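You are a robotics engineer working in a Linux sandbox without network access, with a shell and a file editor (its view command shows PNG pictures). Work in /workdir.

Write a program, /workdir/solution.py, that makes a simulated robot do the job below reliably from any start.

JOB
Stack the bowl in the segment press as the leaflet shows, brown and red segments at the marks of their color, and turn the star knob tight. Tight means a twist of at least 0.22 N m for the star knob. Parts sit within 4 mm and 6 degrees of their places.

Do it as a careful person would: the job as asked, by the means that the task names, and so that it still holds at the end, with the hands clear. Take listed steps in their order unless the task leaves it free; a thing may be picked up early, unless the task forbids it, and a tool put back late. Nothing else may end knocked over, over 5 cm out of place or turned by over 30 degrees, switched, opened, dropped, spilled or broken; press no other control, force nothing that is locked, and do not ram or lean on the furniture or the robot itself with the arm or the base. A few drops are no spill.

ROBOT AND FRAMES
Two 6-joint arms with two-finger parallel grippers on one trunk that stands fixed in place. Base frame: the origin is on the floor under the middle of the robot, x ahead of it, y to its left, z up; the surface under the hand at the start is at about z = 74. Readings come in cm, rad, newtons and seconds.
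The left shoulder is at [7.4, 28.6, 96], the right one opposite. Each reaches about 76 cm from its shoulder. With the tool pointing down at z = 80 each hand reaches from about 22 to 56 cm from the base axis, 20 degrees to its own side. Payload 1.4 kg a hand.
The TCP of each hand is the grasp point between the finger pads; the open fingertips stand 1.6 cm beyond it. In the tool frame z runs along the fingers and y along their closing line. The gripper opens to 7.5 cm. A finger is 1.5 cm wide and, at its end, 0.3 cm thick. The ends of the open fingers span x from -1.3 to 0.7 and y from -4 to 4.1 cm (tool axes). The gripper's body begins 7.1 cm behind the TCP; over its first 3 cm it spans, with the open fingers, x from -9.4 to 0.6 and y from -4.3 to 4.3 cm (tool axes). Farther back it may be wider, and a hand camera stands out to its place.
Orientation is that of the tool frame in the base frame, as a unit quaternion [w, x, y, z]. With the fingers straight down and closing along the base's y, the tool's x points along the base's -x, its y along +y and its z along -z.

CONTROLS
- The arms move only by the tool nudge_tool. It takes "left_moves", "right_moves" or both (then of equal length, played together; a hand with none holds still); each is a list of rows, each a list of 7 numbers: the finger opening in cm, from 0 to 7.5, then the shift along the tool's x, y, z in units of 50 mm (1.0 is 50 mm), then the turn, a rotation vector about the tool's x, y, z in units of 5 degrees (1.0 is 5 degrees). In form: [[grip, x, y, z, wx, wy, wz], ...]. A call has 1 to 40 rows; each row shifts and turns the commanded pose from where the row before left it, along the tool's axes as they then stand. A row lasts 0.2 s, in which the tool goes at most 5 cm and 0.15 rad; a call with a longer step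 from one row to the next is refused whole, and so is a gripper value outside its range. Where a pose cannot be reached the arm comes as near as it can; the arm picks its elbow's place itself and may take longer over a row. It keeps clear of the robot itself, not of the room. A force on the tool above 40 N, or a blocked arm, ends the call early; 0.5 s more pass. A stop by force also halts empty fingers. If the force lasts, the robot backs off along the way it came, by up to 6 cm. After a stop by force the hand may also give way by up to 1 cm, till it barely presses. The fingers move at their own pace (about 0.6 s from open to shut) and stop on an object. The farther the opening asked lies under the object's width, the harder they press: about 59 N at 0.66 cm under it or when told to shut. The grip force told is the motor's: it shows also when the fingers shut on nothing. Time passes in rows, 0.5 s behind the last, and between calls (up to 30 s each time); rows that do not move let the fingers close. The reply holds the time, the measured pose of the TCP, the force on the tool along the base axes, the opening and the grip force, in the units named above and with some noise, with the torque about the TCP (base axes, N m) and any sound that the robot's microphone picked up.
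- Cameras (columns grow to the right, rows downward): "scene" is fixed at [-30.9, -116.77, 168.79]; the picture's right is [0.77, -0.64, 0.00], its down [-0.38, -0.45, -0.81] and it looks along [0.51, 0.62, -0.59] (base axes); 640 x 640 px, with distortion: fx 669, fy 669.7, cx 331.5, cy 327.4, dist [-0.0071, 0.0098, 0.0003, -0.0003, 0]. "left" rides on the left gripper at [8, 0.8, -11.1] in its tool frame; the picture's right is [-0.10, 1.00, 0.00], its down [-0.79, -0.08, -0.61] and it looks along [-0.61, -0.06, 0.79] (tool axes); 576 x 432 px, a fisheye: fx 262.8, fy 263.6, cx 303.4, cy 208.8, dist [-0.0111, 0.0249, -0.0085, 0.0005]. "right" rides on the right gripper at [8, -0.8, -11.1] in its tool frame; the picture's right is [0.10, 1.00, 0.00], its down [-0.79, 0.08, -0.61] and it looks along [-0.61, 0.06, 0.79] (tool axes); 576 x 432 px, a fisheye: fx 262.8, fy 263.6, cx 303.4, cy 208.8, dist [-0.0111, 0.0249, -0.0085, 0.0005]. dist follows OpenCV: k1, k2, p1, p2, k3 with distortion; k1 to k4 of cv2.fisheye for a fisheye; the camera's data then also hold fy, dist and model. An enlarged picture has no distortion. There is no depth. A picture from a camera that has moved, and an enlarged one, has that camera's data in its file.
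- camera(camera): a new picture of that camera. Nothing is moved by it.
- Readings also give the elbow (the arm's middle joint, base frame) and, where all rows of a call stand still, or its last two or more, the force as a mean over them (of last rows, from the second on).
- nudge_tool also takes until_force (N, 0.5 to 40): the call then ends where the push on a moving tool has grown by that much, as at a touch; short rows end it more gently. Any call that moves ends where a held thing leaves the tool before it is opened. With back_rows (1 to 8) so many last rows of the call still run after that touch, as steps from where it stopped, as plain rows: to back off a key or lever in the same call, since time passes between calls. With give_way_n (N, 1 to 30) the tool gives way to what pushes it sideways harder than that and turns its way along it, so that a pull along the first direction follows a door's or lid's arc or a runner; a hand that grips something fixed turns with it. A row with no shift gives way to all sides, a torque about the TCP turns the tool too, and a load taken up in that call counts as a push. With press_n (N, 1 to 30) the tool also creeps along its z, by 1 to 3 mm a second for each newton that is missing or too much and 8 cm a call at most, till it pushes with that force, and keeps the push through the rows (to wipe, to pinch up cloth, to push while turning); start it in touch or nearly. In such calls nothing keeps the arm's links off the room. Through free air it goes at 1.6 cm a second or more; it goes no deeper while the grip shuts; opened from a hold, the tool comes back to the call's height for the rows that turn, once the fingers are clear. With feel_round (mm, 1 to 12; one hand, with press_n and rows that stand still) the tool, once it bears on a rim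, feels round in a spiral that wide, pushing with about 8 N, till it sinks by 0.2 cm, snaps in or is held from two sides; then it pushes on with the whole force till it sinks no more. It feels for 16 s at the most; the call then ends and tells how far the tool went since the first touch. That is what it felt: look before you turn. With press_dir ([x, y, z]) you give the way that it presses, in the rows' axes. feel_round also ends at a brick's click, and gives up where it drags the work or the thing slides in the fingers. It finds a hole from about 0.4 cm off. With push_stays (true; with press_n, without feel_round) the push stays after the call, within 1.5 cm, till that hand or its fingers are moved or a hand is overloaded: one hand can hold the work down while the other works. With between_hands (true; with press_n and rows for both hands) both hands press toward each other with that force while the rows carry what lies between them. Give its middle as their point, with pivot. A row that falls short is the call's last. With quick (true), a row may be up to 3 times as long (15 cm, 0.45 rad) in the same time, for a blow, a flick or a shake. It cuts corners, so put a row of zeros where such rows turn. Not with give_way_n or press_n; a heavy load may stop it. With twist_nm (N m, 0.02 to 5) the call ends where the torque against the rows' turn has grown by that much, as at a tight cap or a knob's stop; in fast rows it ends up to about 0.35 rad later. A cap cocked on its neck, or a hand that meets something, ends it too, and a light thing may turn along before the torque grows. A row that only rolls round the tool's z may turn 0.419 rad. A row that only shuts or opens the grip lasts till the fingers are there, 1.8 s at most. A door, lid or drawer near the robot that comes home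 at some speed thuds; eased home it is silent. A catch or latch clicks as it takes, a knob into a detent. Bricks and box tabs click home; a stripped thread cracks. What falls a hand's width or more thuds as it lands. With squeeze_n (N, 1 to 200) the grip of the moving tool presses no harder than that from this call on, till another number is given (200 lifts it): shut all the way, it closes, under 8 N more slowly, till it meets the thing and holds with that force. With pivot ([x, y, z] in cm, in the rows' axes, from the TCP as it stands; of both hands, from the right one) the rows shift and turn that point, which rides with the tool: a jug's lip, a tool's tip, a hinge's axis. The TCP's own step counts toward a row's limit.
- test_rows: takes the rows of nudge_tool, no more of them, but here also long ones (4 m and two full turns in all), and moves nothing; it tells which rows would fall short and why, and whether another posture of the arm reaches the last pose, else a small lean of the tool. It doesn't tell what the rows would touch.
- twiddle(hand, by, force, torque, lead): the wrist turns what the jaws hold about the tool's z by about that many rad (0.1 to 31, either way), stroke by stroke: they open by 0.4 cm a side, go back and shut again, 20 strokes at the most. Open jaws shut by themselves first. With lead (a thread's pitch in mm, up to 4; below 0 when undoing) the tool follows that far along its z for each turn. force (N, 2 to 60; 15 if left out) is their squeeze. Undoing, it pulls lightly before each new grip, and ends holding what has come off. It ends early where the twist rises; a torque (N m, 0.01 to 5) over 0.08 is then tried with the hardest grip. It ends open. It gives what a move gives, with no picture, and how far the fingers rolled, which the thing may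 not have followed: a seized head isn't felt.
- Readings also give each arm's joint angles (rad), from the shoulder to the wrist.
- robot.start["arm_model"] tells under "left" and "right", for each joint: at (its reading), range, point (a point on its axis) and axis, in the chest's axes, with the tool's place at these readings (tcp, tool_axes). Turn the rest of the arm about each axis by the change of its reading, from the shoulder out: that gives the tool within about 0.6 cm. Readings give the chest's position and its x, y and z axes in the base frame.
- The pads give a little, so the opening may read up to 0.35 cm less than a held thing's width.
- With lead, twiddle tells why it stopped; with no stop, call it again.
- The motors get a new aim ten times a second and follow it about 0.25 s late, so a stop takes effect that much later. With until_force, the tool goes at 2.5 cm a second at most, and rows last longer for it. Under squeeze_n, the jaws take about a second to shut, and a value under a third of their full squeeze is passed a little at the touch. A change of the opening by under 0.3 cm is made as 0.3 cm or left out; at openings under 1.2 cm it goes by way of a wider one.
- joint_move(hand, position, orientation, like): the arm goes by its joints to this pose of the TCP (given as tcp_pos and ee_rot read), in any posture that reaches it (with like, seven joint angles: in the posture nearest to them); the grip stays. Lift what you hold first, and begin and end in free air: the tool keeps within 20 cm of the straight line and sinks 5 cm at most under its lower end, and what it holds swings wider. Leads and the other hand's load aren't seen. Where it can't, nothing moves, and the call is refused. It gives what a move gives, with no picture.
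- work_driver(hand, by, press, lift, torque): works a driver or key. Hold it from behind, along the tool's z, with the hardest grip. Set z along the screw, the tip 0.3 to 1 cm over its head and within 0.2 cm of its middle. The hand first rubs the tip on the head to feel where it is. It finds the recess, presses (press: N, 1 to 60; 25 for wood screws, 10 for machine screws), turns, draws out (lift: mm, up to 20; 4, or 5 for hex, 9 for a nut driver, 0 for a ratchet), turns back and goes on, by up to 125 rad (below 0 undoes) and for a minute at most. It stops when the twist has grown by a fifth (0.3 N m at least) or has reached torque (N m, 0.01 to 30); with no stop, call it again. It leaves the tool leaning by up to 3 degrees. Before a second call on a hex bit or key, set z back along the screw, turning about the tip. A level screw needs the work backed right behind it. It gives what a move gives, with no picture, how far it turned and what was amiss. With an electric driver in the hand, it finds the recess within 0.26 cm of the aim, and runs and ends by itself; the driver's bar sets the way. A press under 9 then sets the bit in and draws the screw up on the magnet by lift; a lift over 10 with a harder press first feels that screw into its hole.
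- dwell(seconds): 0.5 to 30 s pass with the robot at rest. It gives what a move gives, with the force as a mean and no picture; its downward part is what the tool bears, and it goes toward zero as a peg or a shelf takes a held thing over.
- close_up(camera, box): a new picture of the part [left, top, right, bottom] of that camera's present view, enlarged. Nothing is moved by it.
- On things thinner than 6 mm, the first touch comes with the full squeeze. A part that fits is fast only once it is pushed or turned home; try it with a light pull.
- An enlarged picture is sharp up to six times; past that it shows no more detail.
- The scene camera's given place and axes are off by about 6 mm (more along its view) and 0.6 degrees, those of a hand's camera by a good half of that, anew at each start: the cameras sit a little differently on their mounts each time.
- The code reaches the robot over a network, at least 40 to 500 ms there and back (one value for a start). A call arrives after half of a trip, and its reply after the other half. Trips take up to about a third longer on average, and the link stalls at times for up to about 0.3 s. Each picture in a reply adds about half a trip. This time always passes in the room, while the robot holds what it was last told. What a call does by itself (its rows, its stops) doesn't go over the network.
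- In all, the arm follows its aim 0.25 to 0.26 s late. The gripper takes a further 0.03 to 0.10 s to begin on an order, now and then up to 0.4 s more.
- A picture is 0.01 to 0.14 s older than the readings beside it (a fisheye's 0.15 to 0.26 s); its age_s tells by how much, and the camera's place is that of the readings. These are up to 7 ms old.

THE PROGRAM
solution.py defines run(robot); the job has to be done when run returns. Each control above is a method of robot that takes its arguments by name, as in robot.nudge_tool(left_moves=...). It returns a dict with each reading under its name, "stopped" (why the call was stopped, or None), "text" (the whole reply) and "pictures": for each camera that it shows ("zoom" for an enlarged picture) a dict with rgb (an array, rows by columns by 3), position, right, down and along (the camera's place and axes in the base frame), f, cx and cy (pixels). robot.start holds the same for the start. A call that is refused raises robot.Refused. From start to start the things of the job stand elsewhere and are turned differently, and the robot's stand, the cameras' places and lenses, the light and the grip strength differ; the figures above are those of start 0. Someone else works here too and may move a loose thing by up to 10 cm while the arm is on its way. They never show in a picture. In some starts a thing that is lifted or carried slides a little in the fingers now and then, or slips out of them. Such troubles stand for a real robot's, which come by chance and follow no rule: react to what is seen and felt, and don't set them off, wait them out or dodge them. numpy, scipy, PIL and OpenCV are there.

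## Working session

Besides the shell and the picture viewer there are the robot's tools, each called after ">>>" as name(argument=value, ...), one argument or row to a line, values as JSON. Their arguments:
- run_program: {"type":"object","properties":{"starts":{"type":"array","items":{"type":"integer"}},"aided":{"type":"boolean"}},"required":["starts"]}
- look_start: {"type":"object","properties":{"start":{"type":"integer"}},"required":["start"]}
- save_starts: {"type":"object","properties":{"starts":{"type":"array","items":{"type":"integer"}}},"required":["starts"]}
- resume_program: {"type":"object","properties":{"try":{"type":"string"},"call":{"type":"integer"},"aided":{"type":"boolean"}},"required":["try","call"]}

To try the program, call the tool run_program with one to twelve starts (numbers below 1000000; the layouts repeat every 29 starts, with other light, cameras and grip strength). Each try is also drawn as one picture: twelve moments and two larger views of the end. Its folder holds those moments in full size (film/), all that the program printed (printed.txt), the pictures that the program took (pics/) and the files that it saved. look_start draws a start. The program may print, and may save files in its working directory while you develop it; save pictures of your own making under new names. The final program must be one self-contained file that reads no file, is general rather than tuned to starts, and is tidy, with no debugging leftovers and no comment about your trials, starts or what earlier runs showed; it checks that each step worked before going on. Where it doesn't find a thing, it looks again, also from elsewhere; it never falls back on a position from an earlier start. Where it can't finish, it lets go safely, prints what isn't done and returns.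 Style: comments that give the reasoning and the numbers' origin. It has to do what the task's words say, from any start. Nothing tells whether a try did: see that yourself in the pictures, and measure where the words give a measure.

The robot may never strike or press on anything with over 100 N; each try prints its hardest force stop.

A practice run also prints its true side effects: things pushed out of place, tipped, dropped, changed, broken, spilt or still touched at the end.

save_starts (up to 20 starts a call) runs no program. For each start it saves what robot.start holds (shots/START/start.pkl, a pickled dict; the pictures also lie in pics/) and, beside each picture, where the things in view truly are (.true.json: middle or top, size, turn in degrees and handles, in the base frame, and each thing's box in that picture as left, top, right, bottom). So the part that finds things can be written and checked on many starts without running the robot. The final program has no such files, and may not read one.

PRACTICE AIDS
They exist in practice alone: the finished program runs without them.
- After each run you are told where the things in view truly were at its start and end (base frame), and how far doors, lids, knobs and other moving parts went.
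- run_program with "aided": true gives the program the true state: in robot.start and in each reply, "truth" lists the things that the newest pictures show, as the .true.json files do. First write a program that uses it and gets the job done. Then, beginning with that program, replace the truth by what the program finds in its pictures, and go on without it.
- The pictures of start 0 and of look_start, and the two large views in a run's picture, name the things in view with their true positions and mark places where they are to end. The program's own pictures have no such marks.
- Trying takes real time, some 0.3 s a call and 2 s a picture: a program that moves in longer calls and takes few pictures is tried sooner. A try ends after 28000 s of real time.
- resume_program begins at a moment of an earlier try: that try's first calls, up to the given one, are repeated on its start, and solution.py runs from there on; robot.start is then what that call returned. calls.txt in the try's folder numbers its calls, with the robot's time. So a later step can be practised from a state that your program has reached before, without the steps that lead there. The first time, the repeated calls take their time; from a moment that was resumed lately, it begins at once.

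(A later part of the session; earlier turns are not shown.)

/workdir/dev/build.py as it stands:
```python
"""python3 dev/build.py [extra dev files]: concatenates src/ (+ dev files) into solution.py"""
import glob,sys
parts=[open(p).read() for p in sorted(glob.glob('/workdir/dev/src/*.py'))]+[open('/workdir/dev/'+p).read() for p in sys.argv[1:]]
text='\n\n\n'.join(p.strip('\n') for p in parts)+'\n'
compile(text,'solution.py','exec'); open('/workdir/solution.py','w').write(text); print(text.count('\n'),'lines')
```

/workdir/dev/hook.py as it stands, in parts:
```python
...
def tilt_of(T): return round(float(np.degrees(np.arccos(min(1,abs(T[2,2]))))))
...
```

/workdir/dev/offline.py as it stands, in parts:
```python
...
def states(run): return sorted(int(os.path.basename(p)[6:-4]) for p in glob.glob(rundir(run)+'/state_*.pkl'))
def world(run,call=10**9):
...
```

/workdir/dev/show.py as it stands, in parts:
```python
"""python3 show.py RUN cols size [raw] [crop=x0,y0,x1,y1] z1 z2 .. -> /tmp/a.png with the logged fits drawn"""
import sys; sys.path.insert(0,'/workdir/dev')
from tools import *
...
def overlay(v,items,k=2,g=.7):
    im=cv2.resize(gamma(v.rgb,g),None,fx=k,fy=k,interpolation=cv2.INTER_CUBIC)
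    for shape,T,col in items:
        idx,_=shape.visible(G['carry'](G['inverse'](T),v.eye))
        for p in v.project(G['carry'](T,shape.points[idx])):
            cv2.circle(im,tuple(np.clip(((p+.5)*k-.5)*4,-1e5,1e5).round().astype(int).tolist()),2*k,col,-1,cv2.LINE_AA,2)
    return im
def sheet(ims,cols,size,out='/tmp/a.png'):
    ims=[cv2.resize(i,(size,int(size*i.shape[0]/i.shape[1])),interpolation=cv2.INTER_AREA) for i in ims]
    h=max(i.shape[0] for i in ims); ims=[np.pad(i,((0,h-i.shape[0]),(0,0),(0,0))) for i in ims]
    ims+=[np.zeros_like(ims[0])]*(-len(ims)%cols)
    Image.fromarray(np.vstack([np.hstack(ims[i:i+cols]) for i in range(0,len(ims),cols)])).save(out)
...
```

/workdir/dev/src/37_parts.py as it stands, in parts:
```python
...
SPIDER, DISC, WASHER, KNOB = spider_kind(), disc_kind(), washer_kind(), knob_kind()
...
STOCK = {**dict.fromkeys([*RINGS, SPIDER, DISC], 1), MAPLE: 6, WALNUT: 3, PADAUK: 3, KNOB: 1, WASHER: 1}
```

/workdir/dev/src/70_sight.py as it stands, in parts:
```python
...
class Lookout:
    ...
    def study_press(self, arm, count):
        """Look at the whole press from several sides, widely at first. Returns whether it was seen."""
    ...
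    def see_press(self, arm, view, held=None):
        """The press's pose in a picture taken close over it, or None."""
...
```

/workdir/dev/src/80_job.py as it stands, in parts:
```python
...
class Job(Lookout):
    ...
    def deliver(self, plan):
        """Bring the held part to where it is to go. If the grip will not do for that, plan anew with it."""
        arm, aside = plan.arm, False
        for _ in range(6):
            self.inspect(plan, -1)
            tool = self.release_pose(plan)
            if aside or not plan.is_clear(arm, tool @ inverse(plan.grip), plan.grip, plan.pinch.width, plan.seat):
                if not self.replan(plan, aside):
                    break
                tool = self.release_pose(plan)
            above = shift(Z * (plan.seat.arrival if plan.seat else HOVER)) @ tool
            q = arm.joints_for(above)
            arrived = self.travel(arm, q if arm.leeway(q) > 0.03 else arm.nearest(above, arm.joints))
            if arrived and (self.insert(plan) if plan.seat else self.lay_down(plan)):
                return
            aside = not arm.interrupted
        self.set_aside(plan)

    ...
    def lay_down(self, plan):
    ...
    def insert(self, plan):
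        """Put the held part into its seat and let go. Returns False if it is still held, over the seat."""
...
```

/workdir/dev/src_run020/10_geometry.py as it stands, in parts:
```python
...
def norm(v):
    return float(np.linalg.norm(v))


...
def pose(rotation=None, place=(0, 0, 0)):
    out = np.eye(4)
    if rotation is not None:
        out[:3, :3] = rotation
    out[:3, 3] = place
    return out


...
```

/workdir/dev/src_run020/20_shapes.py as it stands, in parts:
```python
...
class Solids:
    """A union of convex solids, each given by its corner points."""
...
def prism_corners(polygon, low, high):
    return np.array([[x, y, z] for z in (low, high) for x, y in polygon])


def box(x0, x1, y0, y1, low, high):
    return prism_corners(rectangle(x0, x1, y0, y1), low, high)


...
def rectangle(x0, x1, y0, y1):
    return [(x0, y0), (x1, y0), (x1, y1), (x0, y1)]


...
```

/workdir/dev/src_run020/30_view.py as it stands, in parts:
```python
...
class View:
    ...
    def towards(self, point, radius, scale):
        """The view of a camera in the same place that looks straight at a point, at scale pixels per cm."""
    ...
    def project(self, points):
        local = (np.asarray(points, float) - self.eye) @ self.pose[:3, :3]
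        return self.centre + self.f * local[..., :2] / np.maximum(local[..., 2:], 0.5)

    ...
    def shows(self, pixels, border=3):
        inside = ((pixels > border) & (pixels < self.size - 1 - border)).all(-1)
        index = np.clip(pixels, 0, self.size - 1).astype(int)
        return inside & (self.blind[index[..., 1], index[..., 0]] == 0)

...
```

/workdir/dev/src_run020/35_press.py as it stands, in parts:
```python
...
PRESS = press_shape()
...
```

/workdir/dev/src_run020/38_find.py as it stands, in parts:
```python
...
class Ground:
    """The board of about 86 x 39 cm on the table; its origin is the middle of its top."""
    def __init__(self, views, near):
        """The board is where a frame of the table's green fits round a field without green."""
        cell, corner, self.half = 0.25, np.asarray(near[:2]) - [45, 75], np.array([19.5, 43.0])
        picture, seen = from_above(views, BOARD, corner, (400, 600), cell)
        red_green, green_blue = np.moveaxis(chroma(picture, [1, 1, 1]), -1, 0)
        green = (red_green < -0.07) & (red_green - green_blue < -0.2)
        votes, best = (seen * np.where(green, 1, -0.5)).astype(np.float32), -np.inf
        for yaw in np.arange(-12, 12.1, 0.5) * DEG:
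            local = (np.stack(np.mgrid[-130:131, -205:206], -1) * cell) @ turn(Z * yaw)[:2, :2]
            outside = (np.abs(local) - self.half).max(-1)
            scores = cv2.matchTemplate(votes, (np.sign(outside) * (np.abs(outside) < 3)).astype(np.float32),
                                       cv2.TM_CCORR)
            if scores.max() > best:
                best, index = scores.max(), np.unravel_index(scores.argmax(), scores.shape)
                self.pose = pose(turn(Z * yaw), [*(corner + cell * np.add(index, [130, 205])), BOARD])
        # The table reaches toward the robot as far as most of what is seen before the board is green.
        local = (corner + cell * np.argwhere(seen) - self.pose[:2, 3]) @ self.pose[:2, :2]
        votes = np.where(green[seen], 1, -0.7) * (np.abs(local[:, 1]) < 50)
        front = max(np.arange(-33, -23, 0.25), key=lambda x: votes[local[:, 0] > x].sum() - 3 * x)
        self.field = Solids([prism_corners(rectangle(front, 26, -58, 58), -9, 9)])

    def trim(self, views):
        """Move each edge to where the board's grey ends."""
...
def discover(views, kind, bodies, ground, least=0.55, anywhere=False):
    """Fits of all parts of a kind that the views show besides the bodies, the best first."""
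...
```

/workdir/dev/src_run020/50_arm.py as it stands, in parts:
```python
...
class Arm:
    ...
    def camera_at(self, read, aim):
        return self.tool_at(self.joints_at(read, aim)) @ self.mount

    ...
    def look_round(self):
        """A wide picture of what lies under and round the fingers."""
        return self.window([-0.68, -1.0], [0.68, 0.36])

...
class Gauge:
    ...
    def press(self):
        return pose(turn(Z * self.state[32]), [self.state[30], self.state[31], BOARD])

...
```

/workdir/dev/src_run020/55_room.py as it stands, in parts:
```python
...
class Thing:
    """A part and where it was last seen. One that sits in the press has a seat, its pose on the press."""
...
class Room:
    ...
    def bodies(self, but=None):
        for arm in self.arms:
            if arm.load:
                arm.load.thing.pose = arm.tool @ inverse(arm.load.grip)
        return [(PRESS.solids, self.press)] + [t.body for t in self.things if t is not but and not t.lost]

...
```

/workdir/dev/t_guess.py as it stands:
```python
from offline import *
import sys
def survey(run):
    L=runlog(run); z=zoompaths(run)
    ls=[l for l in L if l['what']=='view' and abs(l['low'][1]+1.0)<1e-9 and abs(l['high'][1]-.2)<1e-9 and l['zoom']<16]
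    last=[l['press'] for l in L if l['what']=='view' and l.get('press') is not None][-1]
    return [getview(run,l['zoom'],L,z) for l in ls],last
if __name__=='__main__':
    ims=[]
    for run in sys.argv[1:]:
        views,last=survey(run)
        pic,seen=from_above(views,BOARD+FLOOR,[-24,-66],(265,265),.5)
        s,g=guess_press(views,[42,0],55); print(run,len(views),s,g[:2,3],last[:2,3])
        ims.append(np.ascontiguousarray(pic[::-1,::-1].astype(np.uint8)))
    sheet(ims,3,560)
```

```bash
cd /workdir/dev; cat > /tmp/t.py <<'E'
import sys; sys.path.insert(0,'/workdir/dev')
from t_guess import *
ims=[]
for run,pts in (('20_50',[(23,-62),(27,-53)]),('21_55',[(21,-70)]),('21_56',[(27,-62)]),('20_47',[(35,-63)])):
    job=world(run); views,_=survey(run); g=job.room.ground
    print(run,g.field.low,g.pose[:3,3])
    for v in views:
        arm=job.arms[v.log['side']=='right']; v.pose=arm.camera_at(v.log['read'],v.log['aim']); v.grey=arm.grey
    for p in pts:
        p=np.r_[p,76.]
        for v in views:
            if v.shows(v.project(p)) and (p-v.eye)@v.pose[:3,2]>5 and v.log['side']=='right':
                s=v.towards(p,8,20); im=overlay(s,[(t.kind.shape,t.pose,(0,255,0)) for t in job.room.things if t.kind in(KNOB,WASHER) and not t.lost],1,.7); cv2.putText(im,f'{run} {v.number}',(3,14),0,.5,(255,255,0),1); ims.append(im)
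sheet(ims,5,320)
E
python3 /tmp/t.py
```

```text
20_50 [-26.75 -58.    -9.  ] [ 48.51  -19.816  75.5  ]
21_55 [-26.5 -58.   -9. ] [ 42.997 -25.451  75.5  ]
21_56 [-26.75 -58.    -9.  ] [ 49.082 -19.896  75.5  ]
20_47 [-27.25 -58.    -9.  ] [ 52.805 -18.513  75.5  ]
```

View /tmp/a.png

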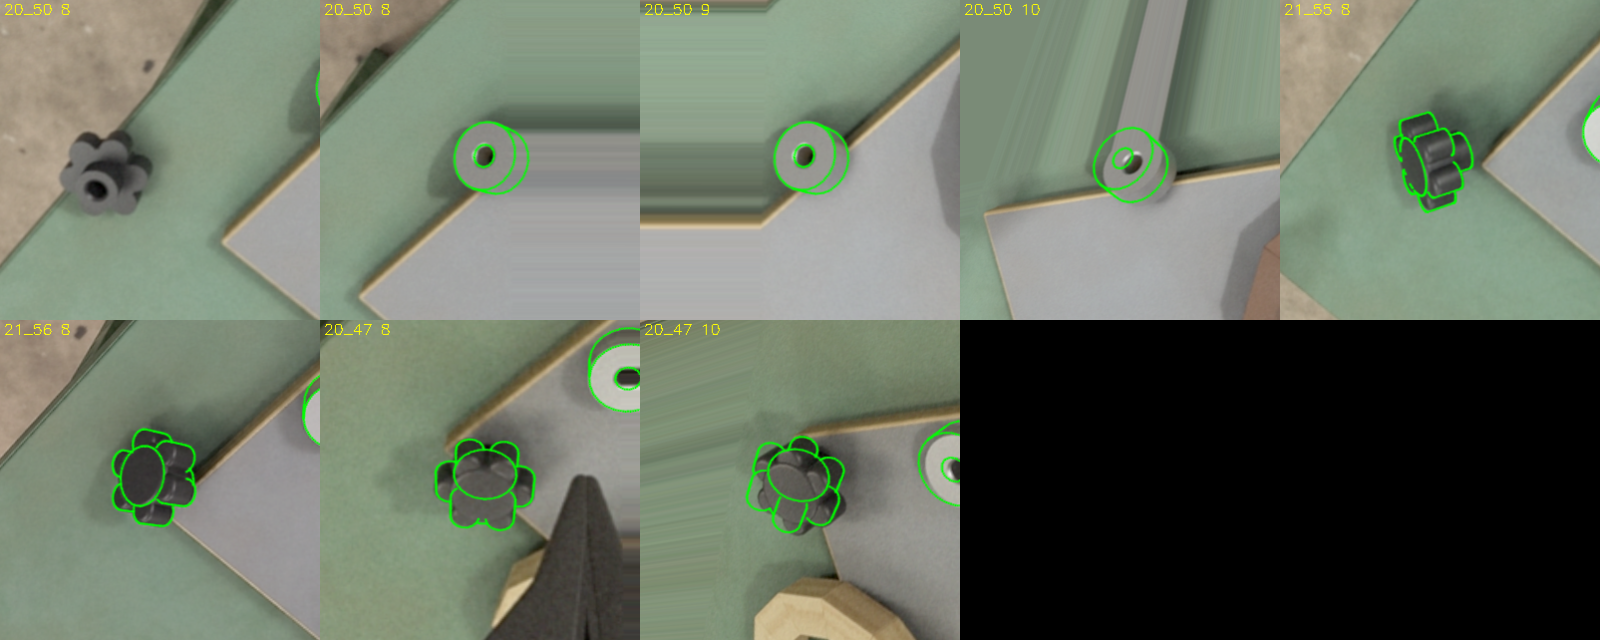

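```bash
cd /workdir/dev; grep -c "PRESS NOT" ../runs/017_*/trace.txt; grep -h "  press " ../runs/017_*/trace.txt | awk '{print $5}' | sort -n | head -20 | tr '\n' ' '; python3 - <<'E'
def sub(path,old,new):
    s=open(path).read(); assert s.count(old)==1,(path,old,s.count(old)); open(path,'w').write(s.replace(old,new))
sub('src/38_find.py','''        self.field = Solids([prism_corners(rectangle(front, 26, -58, 58), -9, 9)])''','''        self.field = Solids([box(front - 2.5, 26, -58, 58, -9, 9)])  # a part may stand out over that edge''')
sub('src/80_job.py','''        arm, aside = plan.arm, False
        for _ in range(6):''','''        arm, aside, sought = plan.arm, False, False
        for _ in range(7):''')
sub('src/80_job.py','''            if arrived and (self.insert(plan) if plan.seat else self.lay_down(plan)):
                return
            aside = not arm.interrupted
''','''            if arrived and plan.seat and not sought and self.see_press(arm, arm.look_round(), plan.thing) is None:
                sought, aside = self.study_press(arm, 2), False  # it has been moved
            elif arrived and (self.insert(plan) if plan.seat else self.lay_down(plan)):
                return
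            else:
                aside = not arm.interrupted
''')
E
cat > /tmp/t.py <<'E'
import sys; sys.path.insert(0,'/workdir/dev')
from t_guess import *
import time
for run in sys.argv[1:]:
    job=world(run,states(run)[0]); views,_=survey(run); room=job.room; t0=time.time()
    for v in views:
        v.arm=arm=job.arms[v.log['side']=='right']; v.pose=arm.camera_at(v.log['read'],v.log['aim']); v.grey=arm.grey
    old=room.things; room.things=[]; room.ground=Ground(views,room.press[:3,3]); room.ground.trim(views); out=[]
    for kind,count in STOCK.items():
        fits=discover(views,kind,room.bodies(),room.ground)
        room.things+=[Thing(kind,f.pose) for f in fits[:count]]
        for i,f in enumerate(fits):
            d=min([norm((f.pose-t.pose)[:3,3]) for t in old if t.kind is kind and not t.lost],default=99)
            if d>.5 or i>=count or f.score<.62: out.append(f'{kind.name}#{i} {f.pose[:3,3].round(1)} t{tilt_of(f.pose)} z{f.pose[2,2]:.1f} s{f.score:.2f} d{d:.1f}')
        if len(fits)<count: out.append('MISSING '+kind.name)
    print(run,out,round(time.time()-t0),flush=True)
E
cp /tmp/t.py t_map.py; python3 t_map.py 20_50 21_55 20_43 17_3 17_25
```

```text
../runs/017_start0/trace.txt:0
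../runs/017_start11/trace.txt:1
../runs/017_start15/trace.txt:0
../runs/017_start17/trace.txt:0
../runs/017_start25/trace.txt:0
../runs/017_start3/trace.txt:37
../runs/017_start4/trace.txt:0
../runs/017_start5/trace.txt:0
../runs/017_start7/trace.txt:0
../runs/017_start9/trace.txt:0
0.43 0.43 0.43 0.44 0.44 0.44 0.44 0.44 0.44 0.45 0.45 0.46 0.46 0.46 0.46 0.47 0.48 0.48 0.48 0.49 20_50 ['star knob#0 [ 21.6 -65.3  75.6] t0 z-1.0 s0.74 d99.0'] 19
21_55 [] 20
20_43 [] 23
17_3 [] 21
17_25 [] 33
```

```bash
cd /workdir/dev
python3 build.py hook.py
```

```text
2600 lines
```

>>> run_program(
  starts=[58,35,37,39,50,53,55,47,34,46,54,32],
  aided=true,
)

```text
start 58: the program ran to its end; ended at 1894 s after 1009 calls; force stops 0; side effects: none; picture: runs/022_start58/film.png
truly, at the start (base frame, cm): segment press middle [38.7, -20.0, 83.3], turned -90.0 degrees; maple segment middle [31.5, -5.0, 76.6], turned -95.0 degrees; walnut segment middle [31.5, 8.6, 76.6], turned -88.0 degrees; maple segment middle [31.5, 1.8, 76.6], turned -92.0 degrees; padauk segment middle [26.0, 25.8, 75.5], turned -153.0 degrees; maple segment middle [37.7, -5.0, 76.6], turned -89.0 degrees; walnut segment middle [39.1, 9.6, 76.6], turned 113.0 degrees; maple segment middle [37.7, 1.8, 76.6], turned -86.0 degrees; padauk segment middle [36.2, 19.8, 76.6], turned -17.0 degrees; maple segment middle [43.9, -5.0, 76.6], turned -94.0 degrees; walnut segment middle [43.9, 8.6, 76.6], turned -87.0 degrees; maple segment middle [43.9, 1.8, 76.6], turned -91.0 degrees; padauk segment middle [41.8, 17.2, 76.6], turned 99.0 degrees; centering spider middle [53.4, 2.5, 79.0], turned 40.0 degrees; large walnut ring middle [37.3, -40.0, 76.4], turned -90.0 degrees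; middle maple ring middle [45.4, -59.5, 76.4], turned -35.0 degrees
truly, at the end (base frame, cm): segment press middle [38.7, -20.0, 83.3], turned -90.0 degrees; maple segment middle [45.4, -20.1, 79.1], turned -90.0 degrees; walnut segment middle [38.7, -26.6, 79.1], turned 180.0 degrees; maple segment middle [42.1, -14.3, 79.1], turned -30.0 degrees; padauk segment middle [44.5, -23.4, 79.1], turned 60.0 degrees; maple segment middle [35.3, -25.7, 79.1], turned 150.0 degrees; walnut segment middle [33.1, -16.7, 79.1], turned 59.0 degrees; maple segment middle [32.1, -19.9, 79.1], turned 90.0 degrees; padauk segment middle [38.8, -13.4, 79.1], turned 0.0 degrees; maple segment middle [42.0, -25.7, 79.1], turned -150.0 degrees; walnut segment middle [44.5, -16.7, 79.1], turned -60.0 degrees; maple segment middle [35.5, -14.2, 79.1], turned 30.0 degrees; padauk segment middle [33.0, -23.3, 79.1], turned 119.0 degrees; centering spider middle [39.8, -19.4, 82.1], turned 29.0 degrees; large walnut ring middle [38.8, -20.0, 81.1], turned -1.0 degrees; middle maple ring middle [38.8, -20.0, 83.0], turned -91.0 degrees

start 35: the program ran to its end; ended at 1124 s after 704 calls; force stops 0; side effects: wj segment is still touched; picture: runs/022_start35/film.png
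truly, at the start (base frame, cm): segment press middle [38.7, -20.0, 83.3], turned -90.0 degrees; maple segment middle [25.4, -4.9, 75.2], turned 127.0 degrees; walnut segment middle [31.5, 8.6, 76.6], turned -88.0 degrees; maple segment middle [30.8, 2.7, 76.6], turned 58.0 degrees; padauk segment middle [28.6, 15.1, 76.6], turned 130.0 degrees; maple segment middle [36.4, -6.0, 76.6], turned 168.0 degrees; walnut segment middle [36.2, 9.9, 76.6], turned -141.0 degrees; maple segment middle [37.7, 1.8, 76.6], turned -86.0 degrees; padauk segment middle [37.9, 21.8, 76.6], turned -88.0 degrees; maple segment middle [45.5, -3.7, 76.6], turned 144.0 degrees; walnut segment middle [43.9, 8.6, 76.6], turned -87.0 degrees; maple segment middle [43.9, 1.8, 76.6], turned -91.0 degrees; padauk segment middle [43.9, 15.4, 76.6], turned -95.0 degrees; centering spider middle [52.7, 11.9, 79.0], turned -25.0 degrees; large walnut ring middle [37.3, -40.0, 76.4], turned -90.0 degrees; middle maple ring middle [49.8, -64.1, 76.2], turned -115.0 degrees
truly, at the end (base frame, cm): segment press middle [38.7, -20.0, 83.3], turned -90.0 degrees; maple segment middle [9.9, -7.0, 10.0], turned 64.0 degrees; walnut segment middle [38.7, -26.6, 79.1], turned -180.0 degrees; maple segment middle [35.4, -14.3, 79.1], turned 30.0 degrees; padauk segment middle [38.7, -13.4, 79.1], turned 0.0 degrees; maple segment middle [42.0, -25.7, 79.1], turned -150.0 degrees; walnut segment middle [44.5, -16.7, 79.1], turned -60.0 degrees; maple segment middle [35.3, -25.7, 79.1], turned 150.0 degrees; padauk segment middle [44.4, -23.3, 79.1], turned -120.0 degrees; maple segment middle [32.1, -20.0, 79.1], turned 90.0 degrees; walnut segment middle [33.0, -16.7, 79.1], turned 60.0 degrees; maple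 segment middle [45.3, -19.9, 79.1], turned -91.0 degrees; padauk segment middle [32.9, -23.3, 79.1], turned 120.0 degrees; centering spider middle [52.7, 11.9, 79.0], turned -25.0 degrees; large walnut ring middle [37.3, -40.0, 76.4], turned -90.0 degrees; middle maple ring middle [49.8, -64.2, 76.2], turned -115.0 degrees
Stopped: dev: too many failures
Not done: 1 x maple segment not in the press
Not done: 1 x spider not in the press
Not done: 1 x walnut ring not in the press
Not done: 1 x maple ring not in the press
Not done: 1 x padauk ring not in the press
Not done: 1 x base disc not in the press
Not done: 1 x washer not in the press
Not done: 1 x star knob not in the press
Not done: the star knob is not tight

start 37: the program ran to its end; ended at 2120 s after 1376 calls; force stops 0; side effects: none; picture: runs/022_start37/film.png
truly, at the start (base frame, cm): segment press middle [46.9, -19.9, 83.3], turned -90.0 degrees; maple segment middle [42.1, -6.9, 76.6], turned -93.0 degrees; walnut segment middle [39.9, 8.7, 76.6], turned -88.0 degrees; maple segment middle [39.9, 1.9, 76.6], turned -92.0 degrees; padauk segment middle [38.9, 26.1, 75.2], turned 7.0 degrees; maple segment middle [46.0, -4.9, 76.6], turned -89.0 degrees; walnut segment middle [45.0, 10.6, 76.6], turned 176.0 degrees; maple segment middle [46.1, 1.9, 76.6], turned -86.0 degrees; padauk segment middle [46.8, 16.8, 76.6], turned -61.0 degrees; maple segment middle [52.2, -4.9, 76.6], turned -94.0 degrees; walnut segment middle [52.3, 8.7, 76.6], turned -87.0 degrees; maple segment middle [52.3, 1.9, 76.6], turned -91.0 degrees; padauk segment middle [52.8, 18.1, 76.6], turned 105.0 degrees; centering spider middle [71.6, -20.1, 79.0], turned 179.0 degrees; large walnut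 ring middle [45.4, -39.9, 76.4], turned -90.0 degrees; middle maple ring middle [53.8, -61.7, 76.4], turned -101.0 degrees
truly, at the end (base frame, cm): segment press middle [47.0, -19.9, 83.3], turned -91.0 degrees; maple segment middle [53.5, -20.0, 79.1], turned -91.0 degrees; walnut segment middle [46.8, -26.5, 79.1], turned 179.0 degrees; maple segment middle [40.3, -19.8, 79.1], turned 89.0 degrees; padauk segment middle [52.6, -23.3, 79.1], turned -121.0 degrees; maple segment middle [43.7, -14.1, 79.1], turned 29.0 degrees; walnut segment middle [41.3, -16.5, 79.1], turned 59.0 degrees; maple segment middle [43.5, -25.6, 79.1], turned 149.0 degrees; padauk segment middle [47.1, -13.3, 79.1], turned -1.0 degrees; maple segment middle [50.2, -25.7, 79.1], turned -151.0 degrees; walnut segment middle [52.7, -16.7, 79.1], turned -61.0 degrees; maple segment middle [50.3, -14.2, 79.1], turned -31.0 degrees; padauk segment middle [41.1, -23.1, 79.1], turned 119.0 degrees; centering spider middle [45.9, -19.3, 82.1], turned 149.0 degrees; large walnut ring middle [47.0, -19.9, 81.1], turned 89.0 degrees; middle maple ring middle [47.0, -19.9, 83.0], turned -62.0 degrees

start 39: the program ran to its end; ended at 1565 s after 937 calls; force stops 0; side effects: none; picture: runs/022_start39/film.png
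truly, at the start (base frame, cm): segment press middle [38.7, -20.0, 83.3], turned -90.0 degrees; maple segment middle [31.5, -5.0, 76.6], turned -95.0 degrees; walnut segment middle [31.5, 8.6, 76.6], turned -88.0 degrees; maple segment middle [26.1, 0.9, 75.2], turned 86.0 degrees; padauk segment middle [37.0, 25.2, 75.5], turned 162.0 degrees; maple segment middle [37.7, -5.0, 76.6], turned -89.0 degrees; walnut segment middle [37.7, 8.6, 76.6], turned -93.0 degrees; maple segment middle [37.7, 1.8, 76.6], turned -86.0 degrees; padauk segment middle [37.3, 16.8, 76.6], turned 72.0 degrees; maple segment middle [43.9, -5.0, 76.6], turned -94.0 degrees; walnut segment middle [43.4, 6.9, 76.6], turned 30.0 degrees; maple segment middle [43.9, 1.8, 76.6], turned -91.0 degrees; padauk segment middle [50.2, 25.6, 75.2], turned -8.0 degrees; centering spider middle [59.3, 0.9, 79.0], turned 91.0 degrees; large walnut ring middle [37.3, -40.0, 76.4], turned -90.0 degrees; middle maple ring middle [45.0, -55.5, 76.4], turned -90.0 degrees
truly, at the end (base frame, cm): segment press middle [38.7, -20.0, 83.3], turned -90.0 degrees; maple segment middle [32.1, -19.9, 79.1], turned 90.0 degrees; walnut segment middle [38.6, -26.6, 79.1], turned 180.0 degrees; maple segment middle [35.4, -14.2, 79.1], turned -151.0 degrees; padauk segment middle [32.9, -23.2, 79.1], turned -60.0 degrees; maple segment middle [35.3, -25.7, 79.1], turned 150.0 degrees; walnut segment middle [44.4, -16.7, 79.1], turned -60.0 degrees; maple segment middle [45.3, -20.0, 79.1], turned -90.0 degrees; padauk segment middle [38.8, -13.3, 79.1], turned -1.0 degrees; maple segment middle [41.9, -25.7, 79.1], turned -150.0 degrees; walnut segment middle [33.0, -16.6, 79.1], turned 59.0 degrees; maple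 segment middle [42.0, -14.3, 79.1], turned -31.0 degrees; padauk segment middle [44.4, -23.3, 79.1], turned 60.0 degrees; centering spider middle [39.6, -19.4, 82.1], turned 30.0 degrees; large walnut ring middle [38.6, -19.9, 81.1], turned 59.0 degrees; middle maple ring middle [38.6, -20.1, 83.0], turned -122.0 degrees

start 50: the program ran to its end; ended at 1837 s after 1129 calls; force stops 0; side effects: none; picture: runs/022_start50/film.png
truly, at the start (base frame, cm): segment press middle [36.0, -20.0, 83.3], turned -90.0 degrees; maple segment middle [31.5, -5.0, 76.6], turned -95.0 degrees; walnut segment middle [31.5, 8.6, 76.6], turned -88.0 degrees; maple segment middle [32.9, 3.0, 76.6], turned -137.0 degrees; padauk segment middle [25.8, 17.3, 75.2], turned 43.0 degrees; maple segment middle [37.5, -6.9, 76.6], turned -41.0 degrees; walnut segment middle [39.0, 10.3, 76.6], turned -147.0 degrees; maple segment middle [39.1, 3.6, 76.6], turned -87.0 degrees; padauk segment middle [35.1, 20.0, 76.6], turned -110.0 degrees; maple segment middle [43.9, -5.0, 76.6], turned -94.0 degrees; walnut segment middle [43.9, 8.6, 76.6], turned -87.0 degrees; maple segment middle [43.9, 1.8, 76.6], turned -91.0 degrees; padauk segment middle [45.4, 20.2, 76.6], turned 133.0 degrees; centering spider middle [59.1, -11.2, 79.0], turned -161.0 degrees; large walnut ring middle [37.3, -40.0, 76.4], turned -90.0 degrees; middle maple ring middle [44.5, -62.1, 76.4], turned 3.0 degrees
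truly, at the end (base frame, cm): segment press middle [36.0, -20.0, 83.3], turned -91.0 degrees; maple segment middle [29.4, -19.9, 79.1], turned 89.0 degrees; walnut segment middle [35.9, -26.6, 79.1], turned 179.0 degrees; maple segment middle [42.6, -20.1, 79.1], turned -91.0 degrees; padauk segment middle [41.7, -23.4, 79.1], turned 59.0 degrees; maple segment middle [32.8, -14.2, 79.1], turned 29.0 degrees; walnut segment middle [41.8, -16.8, 79.1], turned -61.0 degrees; maple segment middle [32.6, -25.7, 79.1], turned 149.0 degrees; padauk segment middle [36.1, -13.4, 79.1], turned -1.0 degrees; maple segment middle [39.4, -14.3, 79.1], turned -31.0 degrees; walnut segment middle [30.3, -16.6, 79.1], turned 59.0 degrees; maple segment middle [39.2, -25.8, 79.1], turned -151.0 degrees; padauk segment middle [30.2, -23.2, 79.1], turned 119.0 degrees; centering spider middle [35.0, -19.4, 82.2], turned 150.0 degrees; large walnut ring middle [36.0, -20.0, 81.1], turned -1.0 degrees; middle maple ring middle [36.0, -19.9, 83.0], turned -32.0 degrees

start 53: the program ran to its end; ended at 1857 s after 1177 calls; force stops 1, the hardest at 40 N; side effects: none; picture: runs/022_start53/film.png
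truly, at the start (base frame, cm): segment press middle [43.7, -20.0, 83.3], turned -90.0 degrees; maple segment middle [36.5, -5.0, 76.6], turned -95.0 degrees; walnut segment middle [31.1, 10.8, 75.2], turned -106.0 degrees; maple segment middle [36.5, 1.8, 76.6], turned -92.0 degrees; padauk segment middle [31.5, 14.9, 75.2], turned -95.0 degrees; maple segment middle [43.0, -3.2, 76.6], turned 161.0 degrees; walnut segment middle [42.7, 8.6, 76.6], turned -93.0 degrees; maple segment middle [42.7, 1.8, 76.6], turned -86.0 degrees; padauk segment middle [40.2, 21.3, 76.6], turned -136.0 degrees; maple segment middle [48.9, -5.0, 76.6], turned -94.0 degrees; walnut segment middle [47.4, 12.4, 76.6], turned 67.0 degrees; maple segment middle [48.9, 1.8, 76.6], turned -91.0 degrees; padauk segment middle [48.5, 21.4, 76.6], turned 69.0 degrees; centering spider middle [66.3, 5.7, 79.0], turned 171.0 degrees; large walnut ring middle [42.3, -40.0, 76.4], turned -90.0 degrees; middle maple ring middle [49.5, -63.7, 76.3], turned 119.0 degrees
truly, at the end (base frame, cm): segment press middle [43.7, -20.0, 83.3], turned -90.0 degrees; maple segment middle [47.0, -25.8, 79.1], turned -150.0 degrees; walnut segment middle [49.5, -16.8, 79.1], turned 120.0 degrees; maple segment middle [50.3, -20.1, 79.1], turned -90.0 degrees; padauk segment middle [49.4, -23.4, 79.1], turned 60.0 degrees; maple segment middle [37.1, -19.9, 79.1], turned 90.0 degrees; walnut segment middle [43.7, -26.6, 79.1], turned 180.0 degrees; maple segment middle [40.5, -14.3, 79.1], turned 30.0 degrees; padauk segment middle [43.8, -13.4, 79.1], turned -1.0 degrees; maple segment middle [40.4, -25.7, 79.1], turned 150.0 degrees; walnut segment middle [38.1, -16.7, 79.1], turned 60.0 degrees;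 maple segment middle [47.1, -14.3, 79.1], turned -30.0 degrees; padauk segment middle [38.0, -23.3, 79.1], turned 120.0 degrees; centering spider middle [42.7, -19.5, 82.1], turned 150.0 degrees; large walnut ring middle [43.8, -20.1, 81.1], turned 89.0 degrees; middle maple ring middle [43.8, -20.0, 83.0], turned 149.0 degrees

start 55: the program ran to its end; ended at 706 s after 459 calls; force stops 1, the hardest at 72 N; side effects: none; picture: runs/022_start55/film.png
truly, at the start (base frame, cm): segment press middle [33.7, -25.0, 83.3], turned -90.0 degrees; maple segment middle [20.2, -14.1, 75.2], turned -29.0 degrees; walnut segment middle [24.2, 2.9, 76.6], turned 146.0 degrees; maple segment middle [26.5, -3.2, 76.6], turned -92.0 degrees; padauk segment middle [23.6, 11.2, 76.6], turned 56.0 degrees; maple segment middle [29.0, -9.9, 76.6], turned -75.0 degrees; walnut segment middle [30.6, 3.9, 76.6], turned 136.0 degrees; maple segment middle [32.7, -3.2, 76.6], turned -86.0 degrees; padauk segment middle [31.4, 21.1, 75.5], turned 152.0 degrees; maple segment middle [40.8, -10.9, 76.6], turned -2.0 degrees; walnut segment middle [40.5, 4.4, 76.6], turned 145.0 degrees; maple segment middle [38.9, -3.2, 76.6], turned -91.0 degrees; padauk segment middle [38.9, 10.4, 76.6], turned -95.0 degrees; centering spider middle [50.0, -2.1, 79.0], turned -28.0 degrees; large walnut ring middle [32.3, -45.0, 76.4], turned -90.0 degrees; middle maple ring middle [40.0, -60.5, 76.4], turned -90.0 degrees
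truly, at the end (base frame, cm): segment press middle [33.7, -25.0, 83.3], turned -90.0 degrees; maple segment middle [20.2, -14.1, 75.2], turned -29.0 degrees; walnut segment middle [33.7, -31.6, 79.1], turned 180.0 degrees; maple segment middle [30.4, -30.7, 79.1], turned 150.0 degrees; padauk segment middle [39.4, -28.4, 79.1], turned -120.0 degrees; maple segment middle [37.0, -30.7, 79.1], turned -150.0 degrees; walnut segment middle [27.9, -21.7, 79.1], turned 60.0 degrees; maple segment middle [27.1, -25.0, 79.1], turned 90.0 degrees; padauk segment middle [33.5, -18.2, 79.6], turned -6.0 degrees; maple segment middle [30.4, -19.3, 79.1], turned 30.0 degrees; walnut segment middle [39.4, -21.7, 79.1], turned -61.0 degrees; maple segment middle [40.3, -25.0, 79.1], turned -90.0 degrees; padauk segment middle [27.9, -28.3, 79.1], turned 119.0 degrees; centering spider middle [50.0, -2.1, 79.0], turned -28.0 degrees; large walnut ring middle [32.3, -45.0, 76.4], turned -90.0 degrees; middle maple ring middle [40.0, -60.5, 76.4], turned -90.0 degrees
Stopped: no way was found to bring a maple segment to the press
Not done: 1 x maple segment not in the press
Not done: 1 x spider not in the press
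Not done: 1 x walnut ring not in the press
Not done: 1 x maple ring not in the press
Not done: 1 x padauk ring not in the press
Not done: 1 x base disc not in the press
Not done: 1 x washer not in the press
Not done: 1 x star knob not in the press
Not done: the star knob is not tight

start 47: the program ran to its end; ended at 1819 s after 969 calls; force stops 0; side effects: none; picture: runs/022_start47/film.png
truly, at the start (base frame, cm): segment press middle [43.7, -20.0, 83.3], turned -90.0 degrees; maple segment middle [36.5, -5.0, 76.6], turned -95.0 degrees; walnut segment middle [37.3, 7.6, 76.6], turned 84.0 degrees; maple segment middle [30.7, 5.1, 75.2], turned 75.0 degrees; padauk segment middle [38.8, 22.6, 76.6], turned -91.0 degrees; maple segment middle [42.7, -5.0, 76.6], turned -89.0 degrees; walnut segment middle [42.7, 8.6, 76.6], turned -93.0 degrees; maple segment middle [42.7, 1.8, 76.6], turned -86.0 degrees; padauk segment middle [45.1, 19.8, 76.6], turned -140.0 degrees; maple segment middle [48.9, -5.0, 76.6], turned -94.0 degrees; walnut segment middle [47.9, 7.4, 76.6], turned -75.0 degrees; maple segment middle [48.7, 0.4, 76.6], turned 127.0 degrees; padauk segment middle [50.9, 26.0, 75.5], turned 173.0 degrees; centering spider middle [60.1, 14.6, 79.0], turned -176.0 degrees; large walnut ring middle [42.3, -40.0, 76.4], turned -90.0 degrees; middle maple ring middle [48.0, -64.2, 76.2], turned 1.0 degrees
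truly, at the end (base frame, cm): segment press middle [43.7, -20.0, 83.3], turned -90.0 degrees; maple segment middle [47.0, -25.8, 79.1], turned -150.0 degrees; walnut segment middle [38.0, -16.7, 79.1], turned 59.0 degrees; maple segment middle [47.1, -14.3, 79.1], turned -30.0 degrees; padauk segment middle [49.4, -23.4, 79.1], turned -120.0 degrees; maple segment middle [37.1, -20.0, 79.1], turned 90.0 degrees; walnut segment middle [43.7, -26.6, 79.1], turned 180.0 degrees; maple segment middle [40.3, -25.7, 79.1], turned 150.0 degrees; padauk segment middle [37.9, -23.3, 79.1], turned 120.0 degrees; maple segment middle [50.3, -20.0, 79.1], turned -90.0 degrees; walnut segment middle [49.5, -16.7, 79.1], turned -61.0 degrees; maple segment middle [40.4, -14.2, 79.1], turned 30.0 degrees; padauk segment middle [43.7, -13.4, 79.1], turned 0.0 degrees; large walnut ring middle [43.8, -20.1, 81.1], turned 89.0 degrees; middle maple ring middle [43.8, -19.9, 83.0], turned 29.0 degrees; small padauk ring middle [43.8, -20.1, 84.9], turned 179.0 degrees

start 34: the program ran to its end; ended at 1492 s after 874 calls; force stops 0; side effects: none; picture: runs/022_start34/film.png
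truly, at the start (base frame, cm): segment press middle [36.3, -21.6, 83.3], turned -92.0 degrees; maple segment middle [29.6, -6.4, 76.6], turned -97.0 degrees; walnut segment middle [28.7, 8.1, 76.6], turned 8.0 degrees; maple segment middle [29.8, 0.4, 76.6], turned -94.0 degrees; padauk segment middle [28.3, 16.0, 76.6], turned -160.0 degrees; maple segment middle [35.8, -6.6, 76.6], turned -91.0 degrees; walnut segment middle [36.2, 7.0, 76.6], turned -95.0 degrees; maple segment middle [34.8, -0.7, 76.6], turned -167.0 degrees; padauk segment middle [37.3, 16.0, 76.6], turned 54.0 degrees; maple segment middle [42.0, -6.8, 76.6], turned -96.0 degrees; walnut segment middle [42.4, 6.8, 76.6], turned -89.0 degrees; maple segment middle [40.4, 0.5, 76.6], turned -71.0 degrees; padauk segment middle [43.2, 24.2, 75.2], turned -164.0 degrees; centering spider middle [58.6, -3.5, 79.0], turned -91.0 degrees; large walnut ring middle [34.3, -41.6, 76.4], turned -92.0 degrees; middle maple ring middle [41.5, -57.3, 76.4], turned -92.0 degrees
truly, at the end (base frame, cm): segment press middle [37.4, -21.5, 83.3], turned -92.0 degrees; maple segment middle [40.5, -27.4, 79.1], turned -152.0 degrees; walnut segment middle [31.8, -17.9, 79.1], turned 57.0 degrees; maple segment middle [34.4, -15.6, 79.1], turned 28.0 degrees; padauk segment middle [31.5, -24.5, 79.1], turned 117.0 degrees; maple segment middle [44.0, -21.8, 79.1], turned -92.0 degrees; walnut segment middle [37.1, -28.1, 79.1], turned 178.0 degrees; maple segment middle [41.0, -15.9, 79.1], turned -33.0 degrees; padauk segment middle [37.7, -14.8, 79.1], turned -3.0 degrees; maple segment middle [33.9, -27.0, 79.1], turned 147.0 degrees; walnut segment middle [43.3, -18.4, 79.1], turned -63.0 degrees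; maple segment middle [30.8, -21.1, 79.1], turned 88.0 degrees; padauk segment middle [43.0, -25.1, 79.1], turned -123.0 degrees; centering spider middle [38.4, -21.0, 82.1], turned 28.0 degrees; large walnut ring middle [37.4, -21.6, 81.1], turned -4.0 degrees; middle maple ring middle [37.5, -21.5, 83.0], turned 27.0 degrees

start 46: the program ran to its end; ended at 654 s after 284 calls; force stops 0; side effects: none; picture: runs/022_start46/film.png
truly, at the start (base frame, cm): segment press middle [38.7, -20.0, 83.3], turned -90.0 degrees; maple segment middle [25.4, -6.4, 75.2], turned 93.0 degrees; walnut segment middle [31.5, 8.6, 76.6], turned -88.0 degrees; maple segment middle [31.5, 1.8, 76.6], turned -92.0 degrees; padauk segment middle [31.5, 15.4, 76.6], turned -85.0 degrees; maple segment middle [39.4, -6.0, 76.6], turned 103.0 degrees; walnut segment middle [38.9, 9.3, 76.6], turned -156.0 degrees; maple segment middle [37.7, 1.8, 76.6], turned -86.0 degrees; padauk segment middle [39.3, 25.6, 75.2], turned -13.0 degrees; maple segment middle [43.9, -5.0, 76.6], turned -94.0 degrees; walnut segment middle [43.9, 8.6, 76.6], turned -87.0 degrees; maple segment middle [43.9, 1.8, 76.6], turned -91.0 degrees; padauk segment middle [41.4, 18.2, 76.6], turned 131.0 degrees; centering spider middle [53.3, 13.8, 79.0], turned 14.0 degrees; large walnut ring middle [37.3, -40.0, 76.4], turned -90.0 degrees; middle maple ring middle [45.0, -55.5, 76.4], turned -90.0 degrees
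truly, at the end (base frame, cm): segment press middle [38.7, -20.0, 83.3], turned -90.0 degrees; maple segment middle [25.4, -6.4, 75.2], turned 93.0 degrees; walnut segment middle [38.7, -26.6, 79.1], turned -180.0 degrees; maple segment middle [31.5, 1.8, 76.6], turned -92.0 degrees; padauk segment middle [32.9, -23.3, 79.1], turned 120.0 degrees; maple segment middle [39.4, -6.0, 76.6], turned 103.0 degrees; walnut segment middle [44.4, -16.7, 79.1], turned -60.0 degrees; maple segment middle [37.7, 1.8, 76.6], turned -86.0 degrees; padauk segment middle [37.4, 24.6, 75.2], turned -10.0 degrees; maple segment middle [43.9, -5.0, 76.6], turned -94.0 degrees; walnut segment middle [33.0, -16.7, 79.1], turned 59.0 degrees; maple segment middle [43.9, 1.8, 76.6], turned -91.0 degrees; padauk segment middle [38.6, -13.4, 79.1], turned 0.0 degrees; centering spider middle [53.3, 13.8, 79.0], turned 14.0 degrees; large walnut ring middle [37.3, -40.0, 76.4], turned -90.0 degrees; middle maple ring middle [45.0, -55.5, 76.4], turned -90.0 degrees
Stopped: dev: too many failures
Not done: 1 x padauk segment not in the press
Not done: 6 x maple segment not in the press
Not done: 1 x spider not in the press
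Not done: 1 x walnut ring not in the press
Not done: 1 x maple ring not in the press
Not done: 1 x padauk ring not in the press
Not done: 1 x base disc not in the press
Not done: 1 x washer not in the press
Not done: 1 x star knob not in the press
Not done: the star knob is not tight

start 54: the program ran to its end; ended at 1676 s after 885 calls; force stops 0; side effects: none; picture: runs/022_start54/film.png
truly, at the start (base frame, cm): segment press middle [30.2, -19.5, 83.3], turned 173.0 degrees; maple segment middle [25.6, -6.2, 76.6], turned -170.0 degrees; walnut segment middle [26.5, 8.6, 76.6], turned -88.0 degrees; maple segment middle [24.1, 1.4, 76.6], turned 140.0 degrees; padauk segment middle [20.5, 18.5, 75.5], turned -124.0 degrees; maple segment middle [32.7, -5.0, 76.6], turned -89.0 degrees; walnut segment middle [32.7, 8.6, 76.6], turned -93.0 degrees; maple segment middle [32.7, 1.8, 76.6], turned -86.0 degrees; padauk segment middle [35.8, 21.5, 76.6], turned 41.0 degrees; maple segment middle [39.9, -4.9, 76.6], turned -2.0 degrees; walnut segment middle [38.9, 8.6, 76.6], turned -87.0 degrees; maple segment middle [37.1, 2.0, 76.6], turned -100.0 degrees; padauk segment middle [40.5, 14.3, 76.6], turned 162.0 degrees; centering spider middle [53.8, 0.6, 79.0], turned 36.0 degrees; large walnut ring middle [32.3, -40.0, 76.4], turned -90.0 degrees; middle maple ring middle [40.0, -55.5, 76.4], turned -90.0 degrees
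truly, at the end (base frame, cm): segment press middle [30.2, -19.5, 83.3], turned 173.0 degrees; maple segment middle [24.0, -22.0, 79.1], turned 113.0 degrees; walnut segment middle [32.7, -25.6, 79.1], turned -157.0 degrees; maple segment middle [24.9, -15.5, 79.1], turned 53.0 degrees; padauk segment middle [26.2, -24.7, 79.1], turned -37.0 degrees; maple segment middle [35.4, -23.5, 79.1], turned -127.0 degrees; walnut segment middle [34.2, -14.2, 79.1], turned -37.0 degrees; maple segment middle [31.0, -12.9, 79.1], turned -7.0 degrees; padauk segment middle [27.6, -13.4, 79.1], turned 23.0 degrees; maple segment middle [36.3, -16.9, 79.1], turned -67.0 degrees; walnut segment middle [23.6, -18.7, 79.1], turned 83.0 degrees; maple segment middle [29.3, -26.0, 79.1], turned 173.0 degrees; padauk segment middle [36.8, -20.3, 79.1], turned -97.0 degrees; centering spider middle [29.0, -19.3, 82.1], turned 169.0 degrees; large walnut ring middle [30.2, -19.6, 81.1], turned 22.0 degrees; middle maple ring middle [30.2, -19.5, 83.0], turned -99.0 degrees

start 32: the program ran to its end; ended at 843 s after 521 calls; force stops 0; side effects: none; picture: runs/022_start32/film.png
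truly, at the start (base frame, cm): segment press middle [28.7, -20.0, 83.3], turned -90.0 degrees; maple segment middle [20.7, -3.1, 76.6], turned -65.0 degrees; walnut segment middle [20.0, 13.4, 76.6], turned 50.0 degrees; maple segment middle [20.1, 2.6, 76.6], turned -121.0 degrees; padauk segment middle [23.1, 27.8, 75.1], turned 2.0 degrees; maple segment middle [27.7, -5.0, 76.6], turned -89.0 degrees; walnut segment middle [27.7, 8.6, 76.6], turned -93.0 degrees; maple segment middle [27.7, 1.8, 76.6], turned -86.0 degrees; padauk segment middle [27.7, 15.4, 76.6], turned -90.0 degrees; maple segment middle [34.4, -2.5, 76.6], turned 161.0 degrees; walnut segment middle [33.9, 8.6, 76.6], turned -87.0 degrees; maple segment middle [34.9, 3.5, 76.6], turned 0.0 degrees; padauk segment middle [32.4, 21.5, 76.6], turned -154.0 degrees; centering spider middle [51.6, 4.7, 79.0], turned 138.0 degrees; large walnut ring middle [27.3, -40.0, 76.4], turned -90.0 degrees; middle maple ring middle [35.1, -60.9, 76.4], turned -165.0 degrees
truly, at the end (base frame, cm): segment press middle [28.7, -20.0, 83.3], turned -90.0 degrees; maple segment middle [32.0, -14.3, 79.1], turned -30.0 degrees; walnut segment middle [23.0, -16.7, 79.1], turned 60.0 degrees; maple segment middle [20.1, 2.6, 76.6], turned -121.0 degrees; padauk segment middle [22.9, -23.3, 79.1], turned -60.0 degrees; maple segment middle [32.0, -25.7, 79.1], turned -151.0 degrees; walnut segment middle [28.7, -26.6, 79.1], turned 180.0 degrees; maple segment middle [25.3, -25.7, 79.1], turned 150.0 degrees; padauk segment middle [28.7, -13.4, 79.1], turned 0.0 degrees; maple segment middle [35.3, -20.1, 79.1], turned -90.0 degrees; walnut segment middle [34.5, -16.7, 79.1], turned -60.0 degrees; maple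 segment middle [25.4, -14.3, 79.1], turned 30.0 degrees; padauk segment middle [34.4, -23.3, 79.1], turned -120.0 degrees; centering spider middle [51.6, 4.7, 79.0], turned 138.0 degrees; large walnut ring middle [27.3, -40.0, 76.4], turned -90.0 degrees; middle maple ring middle [35.1, -60.9, 76.4], turned -165.0 degrees
Stopped: no way was found to bring a maple segment to the press
Not done: 1 x maple segment not in the press
Not done: 1 x spider not in the press
Not done: 1 x walnut ring not in the press
Not done: 1 x maple ring not in the press
Not done: 1 x padauk ring not in the press
Not done: 1 x base disc not in the press
Not done: 1 x washer not in the press
Not done: 1 x star knob not in the press
Not done: the star knob is not tight
```

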